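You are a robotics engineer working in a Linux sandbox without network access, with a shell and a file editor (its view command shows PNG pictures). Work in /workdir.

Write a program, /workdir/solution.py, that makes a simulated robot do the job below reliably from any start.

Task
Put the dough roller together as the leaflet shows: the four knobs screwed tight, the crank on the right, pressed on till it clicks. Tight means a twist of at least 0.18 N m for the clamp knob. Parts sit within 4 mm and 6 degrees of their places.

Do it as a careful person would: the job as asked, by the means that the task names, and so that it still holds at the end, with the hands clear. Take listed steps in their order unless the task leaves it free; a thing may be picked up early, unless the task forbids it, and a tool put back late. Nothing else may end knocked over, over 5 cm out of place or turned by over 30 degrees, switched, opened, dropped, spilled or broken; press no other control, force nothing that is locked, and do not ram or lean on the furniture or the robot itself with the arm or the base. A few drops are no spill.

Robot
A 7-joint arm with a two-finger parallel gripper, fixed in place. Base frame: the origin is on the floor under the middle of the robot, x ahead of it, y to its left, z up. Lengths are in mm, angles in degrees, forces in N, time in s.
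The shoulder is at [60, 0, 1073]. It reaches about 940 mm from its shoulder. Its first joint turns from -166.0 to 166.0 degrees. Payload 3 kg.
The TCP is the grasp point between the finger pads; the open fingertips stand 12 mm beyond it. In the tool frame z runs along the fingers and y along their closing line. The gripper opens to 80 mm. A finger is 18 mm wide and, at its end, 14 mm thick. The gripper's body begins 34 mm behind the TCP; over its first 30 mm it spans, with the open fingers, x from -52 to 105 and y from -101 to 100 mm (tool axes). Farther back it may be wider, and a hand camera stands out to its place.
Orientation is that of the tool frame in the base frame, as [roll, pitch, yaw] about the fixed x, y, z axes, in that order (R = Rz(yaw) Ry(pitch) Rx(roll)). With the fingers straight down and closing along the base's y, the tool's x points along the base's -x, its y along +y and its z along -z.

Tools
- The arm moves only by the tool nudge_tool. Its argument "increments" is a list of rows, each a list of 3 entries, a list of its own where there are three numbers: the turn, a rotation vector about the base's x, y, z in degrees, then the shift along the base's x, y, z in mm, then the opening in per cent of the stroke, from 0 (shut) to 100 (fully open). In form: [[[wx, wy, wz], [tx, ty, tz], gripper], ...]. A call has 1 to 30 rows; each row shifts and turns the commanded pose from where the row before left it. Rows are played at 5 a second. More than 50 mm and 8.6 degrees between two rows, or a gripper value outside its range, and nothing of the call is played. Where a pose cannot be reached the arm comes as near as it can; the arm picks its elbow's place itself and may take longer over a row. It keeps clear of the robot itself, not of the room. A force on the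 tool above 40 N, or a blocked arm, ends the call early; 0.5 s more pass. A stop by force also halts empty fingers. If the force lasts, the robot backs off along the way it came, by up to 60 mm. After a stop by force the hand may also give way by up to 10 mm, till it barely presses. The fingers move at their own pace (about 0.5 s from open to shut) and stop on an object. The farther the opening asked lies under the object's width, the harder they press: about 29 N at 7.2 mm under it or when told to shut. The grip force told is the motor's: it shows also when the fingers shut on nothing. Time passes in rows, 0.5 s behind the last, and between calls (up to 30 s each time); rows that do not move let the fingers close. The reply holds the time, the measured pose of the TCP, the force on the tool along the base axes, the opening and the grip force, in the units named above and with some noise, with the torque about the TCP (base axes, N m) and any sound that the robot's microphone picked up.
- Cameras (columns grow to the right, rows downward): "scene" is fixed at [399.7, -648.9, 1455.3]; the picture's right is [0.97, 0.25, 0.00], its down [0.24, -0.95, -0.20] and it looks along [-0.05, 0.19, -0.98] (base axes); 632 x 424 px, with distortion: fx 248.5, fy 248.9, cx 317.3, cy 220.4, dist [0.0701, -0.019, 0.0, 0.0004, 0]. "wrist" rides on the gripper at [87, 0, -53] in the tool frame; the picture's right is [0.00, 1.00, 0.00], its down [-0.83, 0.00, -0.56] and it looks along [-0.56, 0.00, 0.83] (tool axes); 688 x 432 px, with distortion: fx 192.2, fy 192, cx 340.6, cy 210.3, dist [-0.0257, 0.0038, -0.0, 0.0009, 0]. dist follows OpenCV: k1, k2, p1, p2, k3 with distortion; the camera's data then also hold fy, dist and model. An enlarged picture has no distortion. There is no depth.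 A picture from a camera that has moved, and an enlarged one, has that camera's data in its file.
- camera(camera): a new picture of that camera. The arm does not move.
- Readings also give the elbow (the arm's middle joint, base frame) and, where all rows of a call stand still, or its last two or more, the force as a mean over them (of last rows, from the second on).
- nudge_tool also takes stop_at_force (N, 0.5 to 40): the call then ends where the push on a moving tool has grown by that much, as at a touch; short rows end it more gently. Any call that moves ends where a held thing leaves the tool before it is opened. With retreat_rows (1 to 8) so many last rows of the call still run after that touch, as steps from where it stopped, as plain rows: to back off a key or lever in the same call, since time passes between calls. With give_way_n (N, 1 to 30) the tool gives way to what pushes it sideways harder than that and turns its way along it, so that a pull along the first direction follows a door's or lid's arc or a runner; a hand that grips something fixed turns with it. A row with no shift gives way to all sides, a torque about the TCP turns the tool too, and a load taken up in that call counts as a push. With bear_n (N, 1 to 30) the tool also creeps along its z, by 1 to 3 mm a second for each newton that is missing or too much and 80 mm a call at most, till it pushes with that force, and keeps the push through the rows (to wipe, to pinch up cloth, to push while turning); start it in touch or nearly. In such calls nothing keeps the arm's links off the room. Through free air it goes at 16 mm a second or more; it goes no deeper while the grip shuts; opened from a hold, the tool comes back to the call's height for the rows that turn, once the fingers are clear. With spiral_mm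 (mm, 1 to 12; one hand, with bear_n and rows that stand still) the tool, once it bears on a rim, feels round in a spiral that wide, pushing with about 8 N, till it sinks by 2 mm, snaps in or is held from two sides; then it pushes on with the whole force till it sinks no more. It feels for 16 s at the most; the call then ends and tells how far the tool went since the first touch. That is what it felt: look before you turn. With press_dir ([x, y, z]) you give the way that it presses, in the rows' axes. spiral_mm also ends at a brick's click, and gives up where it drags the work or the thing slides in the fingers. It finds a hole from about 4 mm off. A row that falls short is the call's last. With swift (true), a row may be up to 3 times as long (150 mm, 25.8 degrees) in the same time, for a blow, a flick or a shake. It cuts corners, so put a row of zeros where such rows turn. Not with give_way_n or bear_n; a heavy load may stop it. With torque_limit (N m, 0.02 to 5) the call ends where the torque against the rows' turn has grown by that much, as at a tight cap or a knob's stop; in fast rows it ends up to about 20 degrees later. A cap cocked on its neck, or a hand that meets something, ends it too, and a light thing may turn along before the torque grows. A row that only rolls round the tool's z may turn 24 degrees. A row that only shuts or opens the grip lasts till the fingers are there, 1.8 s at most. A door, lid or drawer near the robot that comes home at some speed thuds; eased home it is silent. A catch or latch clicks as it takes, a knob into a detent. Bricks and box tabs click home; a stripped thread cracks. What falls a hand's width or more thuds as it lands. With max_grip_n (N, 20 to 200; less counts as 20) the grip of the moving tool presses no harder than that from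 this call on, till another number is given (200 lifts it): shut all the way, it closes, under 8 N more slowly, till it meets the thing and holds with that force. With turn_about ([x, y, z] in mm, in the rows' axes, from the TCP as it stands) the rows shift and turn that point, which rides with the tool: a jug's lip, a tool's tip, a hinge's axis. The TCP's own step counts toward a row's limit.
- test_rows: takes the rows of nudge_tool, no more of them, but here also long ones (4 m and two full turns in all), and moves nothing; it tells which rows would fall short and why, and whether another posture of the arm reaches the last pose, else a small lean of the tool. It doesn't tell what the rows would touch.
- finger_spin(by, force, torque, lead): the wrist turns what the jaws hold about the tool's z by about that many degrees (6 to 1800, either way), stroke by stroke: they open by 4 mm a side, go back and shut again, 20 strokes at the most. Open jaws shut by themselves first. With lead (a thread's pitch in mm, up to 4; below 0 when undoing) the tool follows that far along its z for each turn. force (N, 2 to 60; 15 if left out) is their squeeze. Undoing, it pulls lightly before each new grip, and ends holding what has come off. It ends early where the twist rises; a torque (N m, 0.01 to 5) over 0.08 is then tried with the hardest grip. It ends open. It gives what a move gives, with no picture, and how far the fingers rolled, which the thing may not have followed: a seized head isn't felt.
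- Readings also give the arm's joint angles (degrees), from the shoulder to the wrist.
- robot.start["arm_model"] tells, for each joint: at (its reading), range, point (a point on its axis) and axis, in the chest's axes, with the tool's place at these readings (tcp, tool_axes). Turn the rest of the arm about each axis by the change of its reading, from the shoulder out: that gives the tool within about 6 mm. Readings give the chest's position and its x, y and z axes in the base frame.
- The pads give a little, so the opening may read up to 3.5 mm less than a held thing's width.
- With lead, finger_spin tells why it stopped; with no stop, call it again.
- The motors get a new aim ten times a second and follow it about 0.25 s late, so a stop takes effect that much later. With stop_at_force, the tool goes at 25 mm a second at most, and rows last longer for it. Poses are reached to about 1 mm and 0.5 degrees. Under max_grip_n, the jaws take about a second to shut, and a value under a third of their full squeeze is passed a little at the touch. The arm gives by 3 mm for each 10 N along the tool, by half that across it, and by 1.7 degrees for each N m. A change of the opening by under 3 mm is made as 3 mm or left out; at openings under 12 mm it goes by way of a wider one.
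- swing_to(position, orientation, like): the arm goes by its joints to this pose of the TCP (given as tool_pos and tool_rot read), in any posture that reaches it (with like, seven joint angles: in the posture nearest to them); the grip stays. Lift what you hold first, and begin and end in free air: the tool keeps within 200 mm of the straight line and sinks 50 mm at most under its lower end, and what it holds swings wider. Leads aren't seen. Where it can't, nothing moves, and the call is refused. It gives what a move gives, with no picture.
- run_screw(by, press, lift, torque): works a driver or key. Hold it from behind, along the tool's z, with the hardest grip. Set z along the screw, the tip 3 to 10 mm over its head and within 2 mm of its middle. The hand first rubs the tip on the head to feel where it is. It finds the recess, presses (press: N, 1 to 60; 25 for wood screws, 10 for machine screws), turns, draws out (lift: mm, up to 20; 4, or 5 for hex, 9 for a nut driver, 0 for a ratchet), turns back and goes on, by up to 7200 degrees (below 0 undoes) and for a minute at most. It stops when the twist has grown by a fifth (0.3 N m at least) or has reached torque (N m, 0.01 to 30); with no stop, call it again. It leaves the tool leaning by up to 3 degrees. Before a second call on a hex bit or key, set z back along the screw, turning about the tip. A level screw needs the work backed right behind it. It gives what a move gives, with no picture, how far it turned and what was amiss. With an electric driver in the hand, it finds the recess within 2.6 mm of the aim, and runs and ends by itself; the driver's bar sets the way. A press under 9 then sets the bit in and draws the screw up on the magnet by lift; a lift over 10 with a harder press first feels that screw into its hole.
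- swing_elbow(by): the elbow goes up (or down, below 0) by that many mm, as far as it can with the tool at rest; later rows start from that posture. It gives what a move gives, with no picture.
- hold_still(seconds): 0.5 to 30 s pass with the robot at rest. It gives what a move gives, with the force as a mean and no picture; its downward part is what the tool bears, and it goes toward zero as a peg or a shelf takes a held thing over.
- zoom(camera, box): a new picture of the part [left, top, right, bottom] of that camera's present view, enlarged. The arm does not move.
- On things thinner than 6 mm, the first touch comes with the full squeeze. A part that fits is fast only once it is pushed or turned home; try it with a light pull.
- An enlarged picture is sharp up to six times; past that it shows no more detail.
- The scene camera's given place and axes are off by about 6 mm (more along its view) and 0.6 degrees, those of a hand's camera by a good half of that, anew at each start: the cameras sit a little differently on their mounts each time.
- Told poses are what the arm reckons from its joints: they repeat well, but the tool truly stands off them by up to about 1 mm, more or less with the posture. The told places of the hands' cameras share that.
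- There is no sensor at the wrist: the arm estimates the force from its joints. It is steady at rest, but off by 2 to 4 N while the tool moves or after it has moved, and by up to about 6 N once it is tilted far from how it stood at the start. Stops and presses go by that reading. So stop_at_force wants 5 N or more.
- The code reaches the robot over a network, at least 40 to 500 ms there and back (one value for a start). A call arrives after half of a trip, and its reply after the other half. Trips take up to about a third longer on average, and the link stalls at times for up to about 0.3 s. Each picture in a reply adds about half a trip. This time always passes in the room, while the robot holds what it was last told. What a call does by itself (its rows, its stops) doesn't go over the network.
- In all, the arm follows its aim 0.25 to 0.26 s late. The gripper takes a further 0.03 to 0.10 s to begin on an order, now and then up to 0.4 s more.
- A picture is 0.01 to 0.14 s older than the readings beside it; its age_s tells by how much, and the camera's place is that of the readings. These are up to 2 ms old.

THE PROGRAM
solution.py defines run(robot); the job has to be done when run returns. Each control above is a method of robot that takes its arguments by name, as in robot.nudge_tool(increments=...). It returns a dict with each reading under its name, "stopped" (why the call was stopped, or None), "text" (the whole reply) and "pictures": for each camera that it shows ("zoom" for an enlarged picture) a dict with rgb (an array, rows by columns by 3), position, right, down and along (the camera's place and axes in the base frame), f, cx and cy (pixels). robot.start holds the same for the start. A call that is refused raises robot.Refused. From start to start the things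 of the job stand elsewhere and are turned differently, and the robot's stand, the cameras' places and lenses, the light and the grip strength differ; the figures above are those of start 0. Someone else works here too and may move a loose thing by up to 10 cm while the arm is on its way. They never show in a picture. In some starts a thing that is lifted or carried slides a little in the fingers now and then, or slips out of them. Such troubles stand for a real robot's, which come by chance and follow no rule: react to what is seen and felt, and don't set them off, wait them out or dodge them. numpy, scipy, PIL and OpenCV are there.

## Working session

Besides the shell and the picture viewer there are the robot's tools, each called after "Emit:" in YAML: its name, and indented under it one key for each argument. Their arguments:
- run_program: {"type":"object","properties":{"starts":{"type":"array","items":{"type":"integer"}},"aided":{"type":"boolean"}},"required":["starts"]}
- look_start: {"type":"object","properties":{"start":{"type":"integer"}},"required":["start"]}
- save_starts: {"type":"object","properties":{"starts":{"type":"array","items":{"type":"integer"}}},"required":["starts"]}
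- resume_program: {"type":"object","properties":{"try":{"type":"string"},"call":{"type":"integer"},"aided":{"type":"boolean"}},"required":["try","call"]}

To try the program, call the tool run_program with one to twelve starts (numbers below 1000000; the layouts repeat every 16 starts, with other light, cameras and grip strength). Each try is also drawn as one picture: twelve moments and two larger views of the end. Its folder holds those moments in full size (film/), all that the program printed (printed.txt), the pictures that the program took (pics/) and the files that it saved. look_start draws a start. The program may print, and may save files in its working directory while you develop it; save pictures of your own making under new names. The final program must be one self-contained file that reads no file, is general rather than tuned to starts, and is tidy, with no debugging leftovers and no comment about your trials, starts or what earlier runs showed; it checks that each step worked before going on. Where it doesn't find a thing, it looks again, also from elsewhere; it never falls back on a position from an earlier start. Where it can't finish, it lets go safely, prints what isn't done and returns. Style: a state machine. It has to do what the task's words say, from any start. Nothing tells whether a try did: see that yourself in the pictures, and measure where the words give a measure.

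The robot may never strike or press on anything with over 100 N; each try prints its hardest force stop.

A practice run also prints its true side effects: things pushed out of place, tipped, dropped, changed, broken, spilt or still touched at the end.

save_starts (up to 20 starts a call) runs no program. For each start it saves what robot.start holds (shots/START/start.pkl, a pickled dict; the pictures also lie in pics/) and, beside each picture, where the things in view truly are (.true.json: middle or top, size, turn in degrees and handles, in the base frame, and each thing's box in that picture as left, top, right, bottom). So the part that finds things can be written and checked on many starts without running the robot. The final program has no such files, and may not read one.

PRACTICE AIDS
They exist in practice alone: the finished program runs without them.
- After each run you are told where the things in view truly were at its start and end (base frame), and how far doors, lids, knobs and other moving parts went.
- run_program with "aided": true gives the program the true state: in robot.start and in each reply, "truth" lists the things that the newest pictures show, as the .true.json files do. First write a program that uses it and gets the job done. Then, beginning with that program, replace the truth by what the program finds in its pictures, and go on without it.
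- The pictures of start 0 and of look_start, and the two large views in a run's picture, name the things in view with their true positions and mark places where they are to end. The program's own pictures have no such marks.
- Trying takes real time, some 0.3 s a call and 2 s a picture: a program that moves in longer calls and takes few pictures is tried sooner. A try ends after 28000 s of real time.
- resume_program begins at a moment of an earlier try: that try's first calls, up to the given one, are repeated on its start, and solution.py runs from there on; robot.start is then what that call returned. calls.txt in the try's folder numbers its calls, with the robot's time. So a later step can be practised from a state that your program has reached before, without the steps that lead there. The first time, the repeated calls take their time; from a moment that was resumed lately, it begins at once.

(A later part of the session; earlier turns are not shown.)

```bash
cd /workdir; cat src/a_geometry.py src/b_parts.py
```

```text
"""Puts a dough roller together in the leaflet's order: drive roller, tall blocks, plain roller, top blocks,
knobs, crank.

Everything is found by fitting models of the parts to pictures from the hand's camera. The class Job at the end is the
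state machine; for each part it runs

    choose -> pick -> lift -> carry -> align -> lay_in | slide_on [-> click_on] | start_thread
           -> release [-> tighten] -> check

A step that doesn't work leads to recover, and from there to search, put_down, press or another attempt.
"""

import contextlib
import functools
import itertools
from collections import Counter, namedtuple

import cv2
import numpy as np
from scipy.spatial.transform import Rotation

# --------------------------------------------------------------------------
# Poses (4 x 4 matrices; mm and degrees)
# --------------------------------------------------------------------------

X, Y, Z = np.eye(3)


def unit(v):
    return np.asarray(v, float) / np.linalg.norm(v)


def turn(axis, degrees):
    return Rotation.from_rotvec(np.asarray(axis, float) * degrees, degrees=True).as_matrix()


def rotvec(R):
    return Rotation.from_matrix(R).as_rotvec(degrees=True)


def pose(p=(0, 0, 0), R=np.eye(3)):
    T = np.eye(4)
    T[:3, :3], T[:3, 3] = R, p
    return T


def inv(T):
    return pose(-T[:3, :3].T @ T[:3, 3], T[:3, :3].T)


def apply(T, P):
    return np.asarray(P, float) @ T[:3, :3].T + T[:3, 3]


def shifted(T, d):
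    return pose(T[:3, 3] + d, T[:3, :3])


def heading(v):
    return np.degrees(np.arctan2(v[1], v[0]))


def angle_between(a, b):
    return np.degrees(np.arccos(np.clip(unit(a) @ unit(b), -1, 1)))


def apart(A, B):
    """How far two poses differ, in mm and in degrees."""
    cosine = ((A[:3, :3] * B[:3, :3]).sum() - 1) / 2
    return np.linalg.norm(A[:3, 3] - B[:3, 3]), np.degrees(np.arccos(np.clip(cosine, -1, 1)))


def across(v):
    """A direction square to v."""
    return unit(np.cross(v, np.eye(3)[np.argmin(np.abs(v))]))


def about(point, R):
    """The move that turns by R about a point."""
    return pose(point - R @ point, R)


def ring(count):
    a = (np.arange(count) + 0.5) * 2 * np.pi / count
    return np.cos(a)[:, None], np.sin(a)[:, None]


def spread(lo, hi, step):
    count = max(1, int(round(abs(hi - lo) / step)))
    return lo + (np.arange(count) + 0.5) * (hi - lo) / count


# --------------------------------------------------------------------------
# Shapes: solids to hide and bump into, edges to fit, skin to match in colour
# --------------------------------------------------------------------------

Thing = namedtuple("Thing", "shape pose")


class Shape:
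    def __init__(self, name, step=3.0, colour=None, lift=10.0, berth=0.0):
        self.name, self.step, self.berth = name, step, berth        # berth: how far to keep off its solids
        self.colour, self.lift = colour, lift       # its main colour, and about how high over its origin that is
        self.boxes, self.cylinders, self.flanks = [], [], []
        self.rests, self.twins = [], []     # the ways in which it can lie; moves that leave it looking alike
        self.phases = [np.eye(4)]           # turns about its z to try, if it has a pattern all round
        self.edges = np.zeros((0, 14))      # point, tangent, two face normals, weight, group
        self.skin = np.zeros((0, 8))        # point, normal, colour, area

    def add_edges(self, P, T, n1, n2, weight):
        rows = np.zeros((len(P), 14))
        rows[:, :3], rows[:, 3:6], rows[:, 6:9], rows[:, 9:12], rows[:, 12] = P, T, n1, n2, weight
        rows[:, 13] = self.edges[-1, 13] + 1 if len(self.edges) else 0
        self.edges = np.vstack([self.edges, rows])

    def add_skin(self, P, N, colour, area):
        rows = np.zeros((len(P), 8))
        rows[:, :3], rows[:, 3:6], rows[:, 6], rows[:, 7] = P, N, -1 if colour is None else colour, area / len(P)
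        self.skin = np.vstack([self.skin, rows])

    def line(self, a, b, n1, n2, weight=1.0):
        a, b = np.array(a, float), np.array(b, float)
        s = spread(0, 1, self.step / np.linalg.norm(b - a))[:, None]
        self.add_edges(a + s * (b - a), unit(b - a), n1, n2, weight)

    def circle(self, centre, normal, radius, weight=1.0, rim=False, step=None):
        """A circle on a face; a rim is also seen from the side."""
        u = np.roll(np.abs(normal), 1)
        v = np.cross(normal, u)
        c, s = ring(int(2 * np.pi * radius / (step or self.step)) + 4)
        out = c * u + s * v
        self.add_edges(centre + radius * out, c * v - s * u, normal, out if rim else normal, weight)

    def box(self, lo, hi, colour=None, weight=1.0, foot=None):
        """A box; foot is the weight of its lowest edges if they differ."""
        ends = np.array([lo, hi], float)
        self.boxes.append(ends)
        for k, (i, j) in enumerate(((1, 2), (2, 0), (0, 1))):
            for a, b in itertools.product((0, 1), repeat=2):
                pts = ends.copy()
                pts[:, i], pts[:, j] = ends[a, i], ends[b, j]
                w = foot if foot is not None and pts[1, 2] == ends[0, 2] else weight
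                if w:
                    self.line(*pts, np.eye(3)[i] * (2 * a - 1), np.eye(3)[j] * (2 * b - 1), w)
            grid = np.array(list(itertools.product(spread(*ends[:, i], 2 * self.step),
                                                   spread(*ends[:, j], 2 * self.step))))
            for side in (0, 1):
                P = np.zeros((len(grid), 3))
                P[:, k], P[:, [i, j]] = ends[side, k], grid
                self.add_skin(P, np.eye(3)[k] * (2 * side - 1), colour, np.prod((ends[1] - ends[0])[[i, j]]))

    def cylinder(self, a, b, radius, colour=None, weight=1.0, rims=(1.0, 1.0)):
        """A cylinder from a to b along one of the axes."""
        a, b = np.array(a, float), np.array(b, float)
        axis = unit(b - a)
        self.cylinders.append((a, b, radius))
        if weight:
            self.flanks.append((a, b, radius, weight))
        u = np.roll(np.abs(axis), 1)
        c, s = ring(max(6, int(np.pi * radius / self.step)))
        out = c * u + s * np.cross(axis, u)
        length = np.linalg.norm(b - a)
        steps, radii = spread(0, length, 2 * self.step), spread(0, radius, 2 * self.step)
        for t in steps:
            self.add_skin(a + t * axis + radius * out, out, colour, 2 * np.pi * radius * length / len(steps))
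        for end, normal, w in ((a, -axis, rims[0]), (b, axis, rims[1])):
            for r in radii:
                self.add_skin(end + r * out, normal, colour, 2 * np.pi * r * radius / len(radii))
            if w:
                self.circle(end, normal, radius, w, rim=True)

    def cut(self, centre, axis, radius):
        """Takes the edges and the skin away where a round groove or hole runs."""
        def outside(P):
            return np.linalg.norm(np.cross(P[:, :3] - centre, axis), axis=1) > radius
        self.edges = self.edges[outside(self.edges)]
        self.skin[~outside(self.skin), 6] = -1

    def outline(self, eye):
        """Edge points that face the eye: points, tangents, weights, outward normals, groups."""
        E = self.edges
        look = eye - E[:, :3]
        look /= np.linalg.norm(look, axis=1)[:, None]
        f1, f2 = (look * E[:, 6:9]).sum(1), (look * E[:, 9:12]).sum(1)
        border = (f1 > 0.03) != (f2 > 0.03)
        out = np.where(border[:, None], E[:, 6:9] + E[:, 9:12], 0)
        rounded = np.abs((E[:, 6:9] * E[:, 9:12]).sum(1) - 0.7) < 0.1      # such an edge shows only as a border
        seen = border | ((f1 > 0.03) & ~rounded)
        rows = [np.c_[E[:, :6], E[:, 12] * np.where(border, 1, 0.7), out, E[:, 13]][seen]]
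        for k, (a, b, radius, weight) in enumerate(self.flanks):
            axis = unit(b - a)
            d = eye - a - axis * ((eye - a) @ axis)
            far = np.linalg.norm(d)
            if far > 1.3 * radius:
                c = radius / far
                s = spread(0, 1, self.step / np.linalg.norm(b - a))[:, None]
                for side in (-1, 1):
                    n = (c * d + side * np.sqrt(1 - c * c) * np.cross(axis, d)) / far
                    rest = np.r_[axis, weight, n, -1 - k]
                    rows.append(np.c_[a + s * (b - a) + radius * n, np.tile(rest, (len(s), 1))])
        return np.vstack(rows)

    def hides(self, eye, P, grow):
        """Which points lie in or behind the solids, these grown by so much."""
        D = P - eye
        D = np.where(np.abs(D) < 1e-9, 1e-9, D)
        hidden = np.zeros(len(P), bool)
        for lo, hi in self.boxes:
            t0, t1 = (lo - grow - eye) / D, (hi + grow - eye) / D
            near, far = np.minimum(t0, t1).max(1), np.maximum(t0, t1).min(1)
            hidden |= (near < far) & (near < 1) & (far > 0)
        for a, b, radius in self.cylinders:
            length = np.linalg.norm(b - a)
            axis = (b - a) / length
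            e0, de = (eye - a) @ axis, D @ axis
            t0, t1 = (-grow - e0) / de, (length + grow - e0) / de
            o, d = eye - a - e0 * axis, D - de[:, None] * axis
            dd, od = (d * d).sum(1) + 1e-9, d @ o
            disc = od * od - dd * (o @ o - (radius + grow) ** 2)
            root = np.sqrt(np.maximum(disc, 0))
            near = np.maximum(np.minimum(t0, t1), (-od - root) / dd)
            far = np.minimum(np.maximum(t0, t1), (-od + root) / dd)
            hidden |= (disc > 0) & (near < far) & (near < 1) & (far > 0)
        return hidden

    def distance(self, P):
        """How far each point is from the solids; below zero inside."""
        best = np.full(len(P), np.inf)
        gaps = [np.maximum(lo - P, P - hi) for lo, hi in self.boxes]
        for a, b, radius in self.cylinders:
            length = np.linalg.norm(b - a)
            along = (P - a) @ (b - a) / length
            across = np.sqrt(np.maximum(((P - a) ** 2).sum(1) - along ** 2, 0))
            gaps.append(np.c_[across - radius, np.maximum(-along, along - length)])
        for g in gaps:
            best = np.minimum(best, np.linalg.norm(np.maximum(g, 0), axis=1) + np.minimum(g.max(1), 0))
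        return best - self.berth

    def probe(self):
        """Points all over it, for telling how near it comes to something."""
        box_corners = [c for box in self.boxes for c in itertools.product(*box.T)]
        return np.vstack([self.skin[:, :3], self.edges[:, :3], np.reshape(box_corners, (-1, 3))])

    def bounds(self):
        return np.array([self.probe.min(0) - self.berth, self.probe.max(0) + self.berth])

    def radius(self):
        return np.linalg.norm(self.bounds[1] - self.bounds[0]) / 2


def middle(thing):
    return apply(thing.pose, thing.shape.bounds.mean(0))


def corners(thing):
    return apply(thing.pose, list(itertools.product(*thing.shape.bounds.T)))


def lowest(thing):
    return (thing.shape.probe @ thing.pose[2, :3]).min() + thing.pose[2, 3]


def gap(thing, others, far):
    """How near a thing comes to the others, or far if that is less; below zero where they overlap."""
    centre = middle(thing)
    for other in others:
        if np.linalg.norm(centre - middle(other)) < thing.shape.radius + other.shape.radius + far:
            for a, b in ((thing, other), (other, thing)):
                P = apply(inv(b.pose) @ a.pose, a.shape.probe)
                P = P[((P > b.shape.bounds[0] - far) & (P < b.shape.bounds[1] + far)).all(1)]
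                if len(P):
                    far = min(far, b.shape.distance(P).min())
    return far


def overlap(a, b, depth=4.0):
    """Whether one of two things reaches that deep into the other."""
    def inside(a, b):
        P = a.shape.skin[:, :3] - depth * a.shape.skin[:, 3:6]
        return b.shape.distance(apply(inv(b.pose) @ a.pose, P)).min() < 0
    return gap(a, [b], 1.0) < 1.0 and (inside(a, b) or inside(b, a))


# --------------------------------------------------------------------------
# The dough roller's parts and the things around them
# --------------------------------------------------------------------------

RED, PINK, NOT_RED, CREAM, BLACK, STEEL, WOOD, BRASS, MIRROR, EDGE = range(10)

WALL_X, STUD_Y = 88.0, 27.0         # the studs stand at +-WALL_X, +-STUD_Y in the frame
SHAFT_Z, STUD_TOP = 74.5, 144.0     # heights over the frame's foot
TALL_H, TOP_H, KNOB_H = 42.0, 20.0, 20.0
BOARD_H, KNOB_LOBES = 8.0, 12
COLLAR_X, SHAFT_END = 103.0, 117.0  # along the drive roller, from its middle
CRANK_THROW, HUB_LENGTH = 56.0, 20.3


def rest_on(shape, R, height, yaws):
    """Notes a way in which the shape can lie: its axes, its origin's height and the headings that differ."""
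    shape.rests.append((R, height, yaws))


def make_frame():
    """Origin under its middle, the label at -y, so that its right side is +x."""
    s = Shape("frame", 4.0, RED)
    s.box((-109.8, -69.8, 2), (109.8, 69.8, 18.3), RED, weight=0.4, foot=0.15)
    for x in (-WALL_X, WALL_X):
        s.box((x - 7.9, -37.8, 21.2), (x + 7.9, 37.8, SHAFT_Z), RED, foot=0.4)
        s.cut((x, 0, SHAFT_Z), X, 7.0)
        for y in (-STUD_Y, STUD_Y):
            s.cylinder((x, y, SHAFT_Z), (x, y, STUD_TOP - 1), 3.87, weight=0.3, rims=(0, 0))
            s.circle(np.array([x, y, STUD_TOP]), Z, 3.0, step=1.2)
    s.skin = s.skin[~((np.abs(s.skin[:, 0]) < 63) & (np.abs(s.skin[:, 1] + 54) < 11) & (s.skin[:, 5] > 0))]
    for y in (-58.5, -49.5):
        s.add_skin(np.c_[spread(-58, 58, 4.0), np.full((29, 2), (y, 21.3))], Z, NOT_RED, 1200.0)
    corners = [(-60.2, -61.3, 21.3), (60.2, -61.3, 21.3), (60.2, -46.8, 21.3), (-60.2, -46.8, 21.3)]
    for k in range(4):
        s.line(corners[k - 1], corners[k], Z, Z, 2.0)
    rest_on(s, np.eye(3), 0, range(0, 360, 12))
    return s


def make_machine(parts, yaw):
    """The frame and the parts on it as one shape to search for, headed about so."""
    s = make_frame()
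    for shape, T in parts:
        s.boxes += [np.sort(apply(T, box), axis=0) for box in shape.boxes]
        s.cylinders += [(apply(T, a), apply(T, b), radius) for a, b, radius in shape.cylinders]
        P, N, rest = np.hsplit(shape.skin, (3, 6))
        s.skin = np.vstack([s.skin, np.c_[apply(T, P), N @ T[:3, :3].T, rest]])
    s.rests = [(turn(Z, yaw), 0, range(-48, 49, 12))]
    return s


def make_roller(name, drive):
    """Along x; the drive roller has its collar and its long end at +x."""
    s = Shape(name, 3.0, STEEL)
    s.cylinder((-76, 0, 0), (76, 0, 0), 20.0, STEEL, rims=(0, 0))
    cos, sin = ring(44)
    out, along = cos * Y + sin * Z, cos * Z - sin * Y
    for side in (-X, X):        # the two edges of each chamfer
        s.add_edges(76 * side + 20 * out, along, out, (out + 2 * side) / np.sqrt(5), 2.0)
        s.add_edges(78 * side + 18 * out, along, side, (2 * out + side) / np.sqrt(5), 2.0)
    s.cylinder((-98.4, 0, 0), (-78, 0, 0), 6.0, STEEL, weight=0.4, rims=(2.0, 0))
    if drive:
        s.cylinder((78, 0, 0), (99.2, 0, 0), 6.0, STEEL, weight=0.4, rims=(0, 0))
        s.cylinder((99.2, 0, 0), (COLLAR_X, 0, 0), 9.6, BRASS, rims=(2.0, 2.0))
        s.cylinder((COLLAR_X, 0, 0), (SHAFT_END - 0.8, 0, 0), 6.0, STEEL, weight=0.4, rims=(0, 2.0))
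    else:
        s.cylinder((78, 0, 0), (98.4, 0, 0), 6.0, STEEL, weight=0.4, rims=(0, 2.0))
    rest_on(s, np.eye(3), 23, range(0, 360 if drive else 180, 10))
    s.twins = [pose(R=turn(Z, 180))] if drive else []
    return s


def make_block(name, height, colour, grooves):
    """Origin in its middle, its length along y; grooves tells on which of its z faces they run."""
    s, h = Shape(name, 2.0, colour), height / 2 - 0.1
    s.box((-7.9, -37.85, -h), (7.9, 37.85, h), colour)
    for side in grooves:
        s.cut((0, 0, side * h), X, 7.0)
        a = np.radians(spread(0, 180, 22.5))[:, None]
        for face in (-1, 1):
            s.line((-7.9, face * 6.5, side * h), (7.9, face * 6.5, side * h), side * Z, side * Z, 0.7)
            s.add_edges(face * 7.9 * X + side * h * Z + 6.4 * (np.cos(a) * Y - side * np.sin(a) * Z),
                        np.sin(a) * Y + side * np.cos(a) * Z, face * X, face * X, 1.0)
    for y in (-STUD_Y, STUD_Y):
        on_face = np.abs(s.skin[:, 5]) > 0.5
        s.skin[on_face & (np.hypot(s.skin[:, 0], s.skin[:, 1] - y) < 5.8), 6] = -1
        for side in (-1, 1):
            s.circle(np.array([0, y, side * h]), side * Z, 4.6, 1.5, step=1.8)
    rest_on(s, np.eye(3), height / 2, range(0, 180, 12))
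    rest_on(s, turn(Y, 90), 8, range(0, 360 // len(grooves), 12))
    rest_on(s, turn(X, 90), 38, range(0, 360 // len(grooves), 15))
    if len(grooves) == 1:
        rest_on(s, turn(Y, 180), height / 2, range(0, 180, 12))
        s.twins = [pose(R=turn(Y, 180))]
    return s


def make_knob():
    """Origin in its middle; the threaded hole opens towards -z."""
    s = Shape("knob", 1.6, BLACK)
    s.cylinder((0, 0, -4.5), (0, 0, 8.2), 12.2, BLACK, weight=0.3, rims=(0, 0))
    s.cylinder((0, 0, -10), (0, 0, -4.5), 8.05, BLACK, weight=0.3, rims=(1.0, 0))
    s.circle(-10 * Z, -Z, 4.2)
    s.flanks[0] = (*s.flanks[0][:2], 12.65, 0.3)
    cos, sin = ring(5 * KNOB_LOBES)
    phase, out = KNOB_LOBES * np.arctan2(sin, cos), cos * X + sin * Y
    radius = 12.35 + 0.47 * np.cos(phase)
    along = radius * np.cross(Z, out) - 0.47 * KNOB_LOBES * np.sin(phase) * out
    along /= np.linalg.norm(along, axis=1)[:, None]
    side = np.cross(along, Z)
    s.add_edges(0.9 * radius * out + 10.05 * Z, along, Z, side, 0.8)
    s.add_edges(radius * out + 8.2 * Z, along, (side + Z) / np.sqrt(2), side, 0.6)
    s.add_edges(radius * out - 4.5 * Z, along, -Z, side, 0.6)
    rest_on(s, np.eye(3), KNOB_H / 2, [0])
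    rest_on(s, turn(Y, 180), KNOB_H / 2, [0])
    rest_on(s, turn(Y, 90), 12.5, range(0, 360, 20))
    s.twins = [pose(R=turn(Y, 180))]
    s.phases = [pose(R=turn(Z, third * 120 / KNOB_LOBES)) for third in (0, -1, 1)]
    return s


def make_crank():
    """Origin in the socket's mouth, z along hub and handle, x along the arm."""
    s = Shape("crank", 2.0, STEEL)
    s.cylinder((0, 0, 0), (0, 0, HUB_LENGTH), 12.0, STEEL)
    s.circle(np.zeros(3), -Z, 7.0, 0.5)
    s.box((11, -7.3, 14.2), (63.7, 7.3, 19.0), MIRROR)
    s.cylinder((CRANK_THROW, 0, 30), (CRANK_THROW, 0, 68), 9.95, WOOD, rims=(0, 0))
    s.cylinder((CRANK_THROW, 0, 68), (CRANK_THROW, 0, 70.5), 8.6, WOOD, weight=0, rims=(0, 0.6))
    s.cylinder((CRANK_THROW, 0, 19), (CRANK_THROW, 0, 30), 8.0, WOOD, weight=0, rims=(0, 0))
    rest_on(s, np.eye(3), 4, range(0, 360, 15))
    for side in (-90, 90):
        rest_on(s, turn(X, side), 12, range(0, 360, 12))
    s.twins = [about(10 * Z, turn(axis, angle)) for axis in (X, Z) for angle in (-11, 11)]
    return s


def make_board():
    """The parts board with the peg and the rest for the crank."""
    s = Shape("board", 6.0, WOOD)
    s.box((-105, -125, 0), (105, 125, BOARD_H - 0.5), WOOD, foot=0.3)
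    s.step = 1.5
    s.cylinder((75, 30, BOARD_H), (75, 30, 20), 5.0, rims=(0, 1.0))
    s.box((63, 80, BOARD_H), (87, 92, 22), foot=0)
    rest_on(s, np.eye(3), 0, range(0, 360, 10))
    s.twins = [pose(R=turn(Z, 180))]
    return s


def make_slab(name, lo, hi):
    s = Shape(name, 12.0)
    s.box(lo, hi)
    return s


def make_leaflet():
    """A sheet with three rows of red drawings that leans back on a stand; origin under its lowest row."""
    s = Shape("leaflet", 12.0, RED, lift=27.0, berth=35.0)
    foot, up, normal = np.array([0, -14.0, 3]), turn(X, -30) @ Z, turn(X, -30) @ -Y

    def on_sheet(across, along):
        return np.array([foot + u * X + w * up for u in across for w in along])

    border = on_sheet((-210, 210), (0, 297))[[0, 1, 3, 2]]
    for k in range(4):
        s.line(border[k - 1], border[k], normal, normal)
    for u, w in itertools.product((-136, 0, 136), (27, 115, 203)):
        drawing = on_sheet(u + np.array([-16, 0, 16]), (w - 4, w + 4))
        s.add_skin(drawing, normal, RED if (u, w) == (0, 27) else PINK, 1500.0)
        s.add_skin(on_sheet((u - 62, u + 62), (w, w + 30)), normal, NOT_RED, 500.0)
        s.add_skin(on_sheet((u - 20, u + 20), [w + 64]), normal, NOT_RED, 500.0)
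    s.boxes = [np.array([(-209, y + 11, z - 16), (209, 166, z + 16)]) for _, y, z in on_sheet([0], spread(0, 297, 37))]
    rest_on(s, np.eye(3), 0, range(0, 360, 10))
    return s


@functools.lru_cache(None)
def make_hand(opening, whole=False):
    """The gripper in the tool frame; whole adds the camera and the arm's last link."""
    s, y = Shape("hand"), opening / 2
    for lo, hi in (((-9, y, -9), (9, y + 14.5, 12)), ((-10, y + 5, -24), (10, y + 22, -9)),
                   ((-10.5, y, -34), (10.5, y + 26.5, -24))):
        s.boxes += [np.array([lo, hi]), np.array([hi, lo]) * (1, -1, 1)]
    s.boxes += [((-20, -102, -55), (20, 102, -34)), ((-27, -104, -80), (27, 104, -55)),
                ((-32, -104, -145), (32, 104, -80)), ((-54, -24, -92), (-25, 24, -47))]
    if whole:
        s.boxes += [((68, -14, -85), (108, 14, -45)), ((20, -14, -105), (85, 14, -60)),
                    ((-48, -48, -290), (48, 48, -105))]
    s.boxes = [np.sort(np.array(b, float), axis=0) for b in s.boxes]
    return s


def make_forearm():
    """Origin in the wrist's middle, y along the wrist's axis, z away from the elbow; it bulges to one side."""
    s = Shape("forearm", 20.0, berth=6.0)
    s.cylinder((0, -56, 0), (0, 120, 0), 54.0)
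    s.cylinder((0, 120, 0), (0, 132, 0), 38.0)
    s.box((-38, 20, -200), (38, 114, -40))
    s.cylinder((0, 0, -330), (0, 0, -170), 60.0)
    return s


FRAME = make_frame()
DRIVE, PLAIN = make_roller("drive roller", True), make_roller("plain roller", False)
TALL = make_block("tall block", TALL_H, CREAM, (-1, 1))
TOP = make_block("top block", TOP_H, RED, (-1,))
KNOB, CRANK = make_knob(), make_crank()
BOARD, LEAFLET = make_board(), make_leaflet()
CRADLE = make_slab("cradle", (-135, -90, 0), (135, 90, BOARD_H - 1))
FOREARM = make_forearm()
ROLLERS = (DRIVE, PLAIN)


# --------------------------------------------------------------------------
# How the parts go together, and how they can be held and put down
# --------------------------------------------------------------------------

# seats: where its origin ends, in the frame's axes; turns: the ways round that fit; way: the way out of the seat;
# mouth: how far out it comes free; stop: how far out a straight push ends; early: how far out it may be let go;
# twist: how far it is screwed on before it is let go.
Joint = namedtuple("Joint", "seats turns way mouth stop early twist", defaults=(0, 0, 0))


def rolls(axis, first=np.eye(3), step=15):
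    return [turn(axis, angle) @ first for angle in range(0, 360, step)]


def on_walls(height, ys=(0,)):
    return [np.array([x, y, height]) for x in (-WALL_X, WALL_X) for y in ys]


UPPER_SHAFT_Z = SHAFT_Z + TALL_H
STUD_FREE = STUD_TOP - UPPER_SHAFT_Z - TOP_H
JOINTS = {      # in the leaflet's order
    DRIVE: Joint([SHAFT_Z * Z], rolls(X), Z, 22.0),
    TALL: Joint(on_walls(SHAFT_Z + TALL_H / 2), [np.eye(3), turn(X, 180), turn(Y, 180), turn(Z, 180)],
                Z, STUD_TOP - SHAFT_Z, early=36),
    PLAIN: Joint([UPPER_SHAFT_Z * Z], rolls(X) + rolls(X, turn(Z, 180)), Z, 22.0),
    TOP: Joint(on_walls(UPPER_SHAFT_Z + TOP_H / 2), [np.eye(3), turn(Z, 180)], Z, STUD_FREE + TOP_H, early=19),
    KNOB: Joint(on_walls(UPPER_SHAFT_Z + TOP_H + KNOB_H / 2, (-STUD_Y, STUD_Y)), rolls(Z),
                Z, STUD_FREE, stop=STUD_FREE - 0.8, twist=60),
    CRANK: Joint([np.array([COLLAR_X, 0, SHAFT_Z])], rolls(X, turn(Y, 90)), X, SHAFT_END - COLLAR_X)}

# How a part may be let go on the table: an axis of it, its angle to the vertical, the slack, the work that this leaves.
STANDS = {DRIVE: [(X, 90, 6, 0)], PLAIN: [(X, 90, 6, 0)],
          TALL: [(Z, 0, 10, 0), (Z, 180, 10, 0), (X, 0, 25, 5), (X, 180, 25, 5), (Y, 0, 4, 7), (Y, 180, 4, 7)],
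          TOP: [(Z, 0, 20, 0), (X, 0, 28, 5), (X, 180, 28, 5), (Y, 0, 4, 10), (Y, 180, 4, 10), (Z, 180, 20, 22)],
          KNOB: [(Z, 0, 22, 0), (Z, 90, 16, 5), (Z, 180, 25, 22)],
          CRANK: [(Y, 0, 16, 0), (Y, 180, 16, 2)]}

Grip = namedtuple("Grip", "tool width cost")      # the tool's pose in the part's axes


def grip_at(point, closing, approach, width, cost):
    return [Grip(pose(point, np.c_[np.cross(y, approach), y, approach]), width, cost) for y in (closing, -closing)]


def flat_grips(centre, size, axis, cost):
    """Grips on two opposite faces of a box, from all sides and to several depths."""
    grips, closing = [], np.eye(3)[axis]
    for angle in range(0, 360, 15):
        approach = turn(closing, angle) @ across(closing)
        edge = (np.array(size) / 2 / (np.abs(approach) + 1e-9)).min()
        for depth, extra in ((7, 0.1), (4, 0), (1, 0.6), (-2, 1.3)):
            grips += grip_at(centre - (edge - depth) * approach, closing, approach, size[axis], cost + extra)
    return grips


def round_grips(centre, axis, width, leans, backs, cost, step=15):
    """Grips across a cylinder; leans maps the angles towards its axis to their cost, backs the TCP's distances."""
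    grips = []
    for angle in np.arange(0, 360, step):
        square = turn(axis, angle) @ across(axis)
        for (lean, a), (back, b) in itertools.product(leans.items(), backs.items()):
            approach = square * np.cos(np.radians(lean)) + axis * np.sin(np.radians(lean))
            grips += grip_at(centre - back * approach, np.cross(axis, square), approach, width, cost + a + b)
    return grips


@functools.lru_cache(None)
def grips_of(shape):
    if shape in ROLLERS:
        leans = {a: abs(a) / 40 for a in np.arange(-30, 31, 7.5)}
        return [grip for x in (0, -15, 15)
                for grip in round_grips(x * X, X, 40, leans, {2: 0, 6: 0.6}, abs(x) / 12, 7.5)]
    if shape is KNOB:
        return round_grips(2 * Z, Z, 25.5, {a: 0 for a in range(-90, 91, 15)}, {4: 0, 7: 0.6}, 0, 22.5)
    if shape is CRANK:
        leans, backs = {a: abs(a) / 60 for a in range(-90, 46, 15)}, {3: 0, 6: 0.6, 8: 1.8}
        return ([grip for z in (34, 40, 47, 54, 61)
                 for grip in round_grips(CRANK_THROW * X + z * Z, Z, 20, leans, backs, abs(z - 40) / 20)]
                + flat_grips(CRANK_THROW * X + 42.4 * Z, (16, 16, 56.3), 2, 1.0)
                + flat_grips(29 * X + 16.6 * Z, (8, 14.6, 4.8), 2, 1.5)
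                + flat_grips(HUB_LENGTH / 2 * Z, (18, 18, HUB_LENGTH), 2, 2.0))
    height = TALL_H if shape is TALL else TOP_H
    return (flat_grips(0 * Y, (16, 76, height), 0, 0) + flat_grips(0 * Y, (16, 76, height), 1, 0.5)
            + [grip for y in (-14, 14) for axis in (0, 2) for grip in flat_grips(y * Y, (16, 48, height), axis, 1.0)])
```

```bash
cd /workdir; cat src/g_plan.py
```

```text
# --------------------------------------------------------------------------
# Planning: how to take a part, fit it or put it down, and where to look from
# --------------------------------------------------------------------------

MAX_LEAN = 62.0                     # of the fingers, from the vertical
LEAST_ROOM, AMPLE_ROOM = 1.5, 25.0
APPROACH = 65.0                     # the hand comes in straight over this distance
STANDOFF = 9.0                      # a part is lined up this far from where it enters
MAX_DROP = 14.0                     # a part is let go so high at most, if the hand reaches below it
SIGHT = unit([-0.3, 0, 1])          # a line of sight that passes the fingers, in tool axes

Grasp = namedtuple("Grasp", "grip opening")
# seat: the part's pose in the frame; depth: how far out it is let go; end: the tool's last pose
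Insertion = namedtuple("Insertion", "seat depth end")


def cheapest(options, refine, tries):
    """The best of (cost, option) pairs as (cost, result); refine(option) gives a further cost and the result."""
    best = (np.inf, None)
    for cost, option in sorted(options, key=lambda pair: pair[0])[:tries]:
        if cost > best[0] - 0.3:
            break
        extra, result = refine(option)
        if cost + extra < best[0]:
            best = (cost + extra, result)
    return best


def crowding(room):
    return np.inf if room < LEAST_ROOM else max(0, 5 - room) ** 2 / 6


def drawn_back(T, mm):
    return shifted(T, -mm * T[:3, 2])


def hand_at(T, opening):
    return Thing(make_hand(round(min(opening, STROKE)), True), T)


def share_seen(thing, eye, others):
    """How much of a thing's outline the other things leave in view."""
    E = thing.shape.outline(apply(inv(thing.pose), eye))
    hidden = np.zeros(len(E), bool)
    for shape, T in others:
        hidden |= shape.hides(apply(inv(T), eye), apply(inv(T) @ thing.pose, E[:, :3]), 0.0)
    return 1 - E[hidden, 6].sum() / E[:, 6].sum()


class Planner:
    def __init__(self, arm, scene):
        self.arm, self.scene = arm, scene

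    def effort(self, T):
        """How awkward a tool pose is for the arm."""
        lean = angle_between(T[:3, 2], -Z)
        return np.inf if lean > MAX_LEAN else (lean / 35) ** 2 + (T[2, 1] / 0.4) ** 2 + self.arm.posture(T)[1]

    def room(self, things, far, but=None):
        """How far things are from the table and all that is on it, or far if that is less."""
        others = self.scene.everything(but)
        for thing in things:
            far = gap(thing, others, min(far, lowest(thing) - self.scene.level))
        return far

    def way_in(self, T, opening, but=None):
        """The room that the open hand has at T and on its way there."""
        return self.room([hand_at(drawn_back(T, mm), opening) for mm in (0, 18, 40, APPROACH)], 6.0, but)

    def posture(self, *way):
        """The best posture from which to take the tool through some poses, as (cost over the easiest, joints)."""
        def refine(q):
            room = AMPLE_ROOM
            for T in way[::-1]:
                q, before = self.arm.posture(T, q)[0], q
                if q is None or np.abs(q - before).max() > 90:
                    return np.inf, None
                room = self.room([self.arm.links(q)[0]], room)
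            return crowding(room / 4), q

        postures, costs = self.arm.postures(way[-1])
        return cheapest(zip(costs - min(costs, default=0), postures), refine, 40)

    def grasp(self, thing, use, failed=()):
        """The best way to take a loose part; use(held, width) tells what it costs to go on from there."""
        floor = max(self.scene.level, lowest(thing))

        def refine(grip):
            T, held = thing.pose @ grip.tool, Thing(thing.shape, inv(grip.tool))
            ways = []
            for opening in sorted({min(grip.width + spare, STROKE) for spare in (20, 12, 7)}, reverse=True):
                hand = hand_at(T, opening)
                room = gap(hand, [thing], min(6.0, lowest(hand) - floor + 1))
                if room > LEAST_ROOM:
                    room = min(room, self.way_in(T, opening, thing) - 0.5)
                ways.append((crowding(room), opening))
                if room > 4:
                    break
            cost, opening = min(ways, key=lambda way: way[0])
            if np.isfinite(cost):
                cost += self.posture(drawn_back(T, APPROACH), T)[0]
            if np.isfinite(cost):
                fingers = Thing(make_hand(round(grip.width)), np.eye(4))
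                cost += 3 * (1 - share_seen(held, self.arm.mount[:3, 3], [fingers])) ** 2 + use(held, grip.width)[0]
            return cost, Grasp(grip, opening)

        options = []
        for grip in grips_of(thing.shape):
            T = thing.pose @ grip.tool
            if T[2, 2] < -0.4 and lowest(hand_at(T, grip.width + 7)) > floor + LEAST_ROOM:
                again = sum(np.all(np.less(apart(T, other), (10, 25))) for other in failed)
                options.append((grip.cost + self.effort(T) + 2 * again, grip))
        return cheapest([pair for pair in options if np.isfinite(pair[0])], refine, 500)

    def tool_for(self, seat, held, out):
        """The tool's pose that holds a part so many mm out of its seat."""
        return self.scene.frame @ shifted(seat, out * JOINTS[held.shape].way) @ inv(held.pose)

    def insertion(self, held, width, present=None):
        """The best way to bring a held part to a free seat, or to keep to a present one."""
        joint = JOINTS[held.shape]

        def refine(seat):
            last, best = seat @ pose(R=turn(Z, -joint.twist)), (np.inf, None)
            way = self.tool_for(seat, held, joint.mouth + STANDOFF), self.tool_for(last, held, joint.stop)
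            for early in np.arange(0, joint.early + 1, 3):
                if early / 15 < best[0]:
                    room = self.way_in(self.tool_for(last, held, joint.stop + early), width + 8)
                    turning = [self.tool_for(seat @ pose(R=turn(Z, -angle)), held, joint.mouth)
                               for angle in range(0, joint.twist + 1, 20)]
                    if room > LEAST_ROOM:
                        room = self.room([hand_at(T, width) for T in turning], room)
                    best = min(best, (early / 15 + crowding(room), Insertion(seat, joint.stop + early, way[1])),
                               key=lambda pair: pair[0])
            if not best[1]:
                return best
            return best[0] + self.posture(*way)[0] + self.effort(way[1]) * bool(joint.twist), best[1]

        options = []
        for seat in (pose(p, R) for p in self.scene.free_seats(held.shape) for R in joint.turns):
            T = self.tool_for(seat, held, joint.stop)
            if T[2, 2] < -0.4:
                topples = 2 * max(0, seat[2, 0]) if held.shape is CRANK else 0
                change = 0 if present is None else sum(apart(seat, present)) / 15
                options.append((self.effort(T) + topples + change, seat))
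        return cheapest([pair for pair in options if np.isfinite(pair[0])], refine, 12)

    def free_spots(self, size):
        """Places on the board, or on the table between the things, with so much room all round."""
        scene, spots = self.scene, []
        ground = [scene.machine()[0], *scene.around.values()]
        hull = cv2.convexHull(np.float32([c[:2] for thing in ground for c in corners(thing)]))
        P = scene.frame[:3, 3] + np.mgrid[-440:441:20, -440:441:20, 0:1].reshape(3, -1).T
        P = P[[cv2.pointPolygonTest(hull, (p[0], p[1]), True) > size for p in P.tolist()]]

        def clear(P, things):
            return np.all([shape.distance(apply(inv(T), P + 8 * Z)) > size for shape, T in things], axis=0)

        spots += list(P[clear(P, scene.everything())])
        if BOARD in scene.around:
            grid = itertools.product(np.arange(size - 105, 60 - size, 15), np.arange(size - 125, 125 - size, 15))
            P = apply(scene.around[BOARD].pose, np.reshape([(x, y, BOARD_H) for x, y in grid], (-1, 3)))
            spots += list(P[clear(P, scene.standing())])
        return spots

    @staticmethod
    def attitudes(held, width):
        """How a held part can be let go on a level place: the cost, the tool's tilt and how far the part drops."""
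        tilts = np.arange(-55, 56, 2.5)
        ups = np.outer(np.sin(np.radians(tilts)), X) - np.outer(np.cos(np.radians(tilts)), Z)
        part, hand = ((apply(T, shape.probe) @ ups.T).min(0) for shape, T in (held, hand_at(np.eye(4), width + 8)))
        drops, found = np.maximum(0, part - hand + LEAST_ROOM + 1), []
        for axis, angle, slack, work in STANDS[held.shape]:
            off = np.abs(np.degrees(np.arccos(np.clip(ups @ held.pose[:3, :3] @ axis, -1, 1))) - angle)
            costs = work + 3 * off / slack + (tilts / 45) ** 2 + drops / 2
            found += sorted(np.c_[costs, tilts, drops][(off < slack) & (drops < MAX_DROP)].tolist())[:1]
        return found

    def easing(self, held, width):
        """The cost of putting a held part down, wherever that may be."""
        return min(self.attitudes(held, width), default=[np.inf])

    def resting(self, held, width, source):
        """The tool's pose that puts a held part down where it is easy to take again, or else where it came from."""
        def refine(T):
            return crowding(self.way_in(T, width + 8)) + self.posture(shifted(T, 35 * Z), T)[0], T

        spots = self.free_spots(held.shape.radius + 12)
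        spots.sort(key=lambda p: abs(np.linalg.norm((p - self.arm.shoulder)[:2]) - 520))
        attitudes, options = self.attitudes(held, width), []
        for (cost, tilt, drop), spot, yaw in itertools.product(attitudes, spots[:40:4], range(0, 360, 45)):
            T = pose(R=pointing_down(self.arm.azimuth(spot) + yaw, tilt))
            part = Thing(held.shape, T @ held.pose)
            T[:3, 3] = spot - (*middle(part)[:2], lowest(part) - drop)
            options.append((cost + self.effort(T), T))
        best = cheapest([pair for pair in options if np.isfinite(pair[0])], refine, 150)
        return best if np.isfinite(best[0]) else cheapest([(0, source @ inv(held.pose))], refine, 1)

    def view_pose(self, target, yaw, tilt, distance):
        """A tool pose from which the camera sees the target; yaw counts from the way out from the robot."""
        R = pointing_down(self.arm.azimuth(target) + yaw, tilt)
        return pose(target - R @ (SIGHT * distance + self.arm.mount[:3, 3]), R)

    def vantages(self, thing, distance, riders, avoid=()):
        """Two tool poses with a free view of a thing from different sides; riders(T) is the hand with its load."""
        target, places = middle(thing), []
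        others = [t for t in self.scene.standing() if np.linalg.norm(middle(t) - target) > 8]
        for yaw, tilt in itertools.product(range(-135, 181, 45), (-15, 5, 25)):
            for farther in (0, 50, 100):
                T = self.view_pose(target, yaw, tilt, distance + farther)
                q, cost = self.arm.posture(T)
                if q is not None and self.room(riders(T, q), AMPLE_ROOM) >= AMPLE_ROOM:
                    cost += farther / 60 + 8 * (1 - share_seen(thing, (T @ self.arm.mount)[:3, 3], others))
                    cost += sum(np.all(np.less(apart(T, other), (60, 15))) for other in avoid)
                    places.append((cost, T, q, T[:3, :3] @ SIGHT))
                    break

        def pair_cost(pair):
            (a, _, qa, first), (b, _, qb, second) = pair
            travel = np.abs(qa - self.arm.joints).max() + np.abs(qb - qa).max()
            return a + b + travel / 150 + (max(0, 45 - angle_between(first, second)) / 10) ** 2

        return [place[1] for place in min(itertools.permutations(places, 2), key=pair_cost, default=places)]
```

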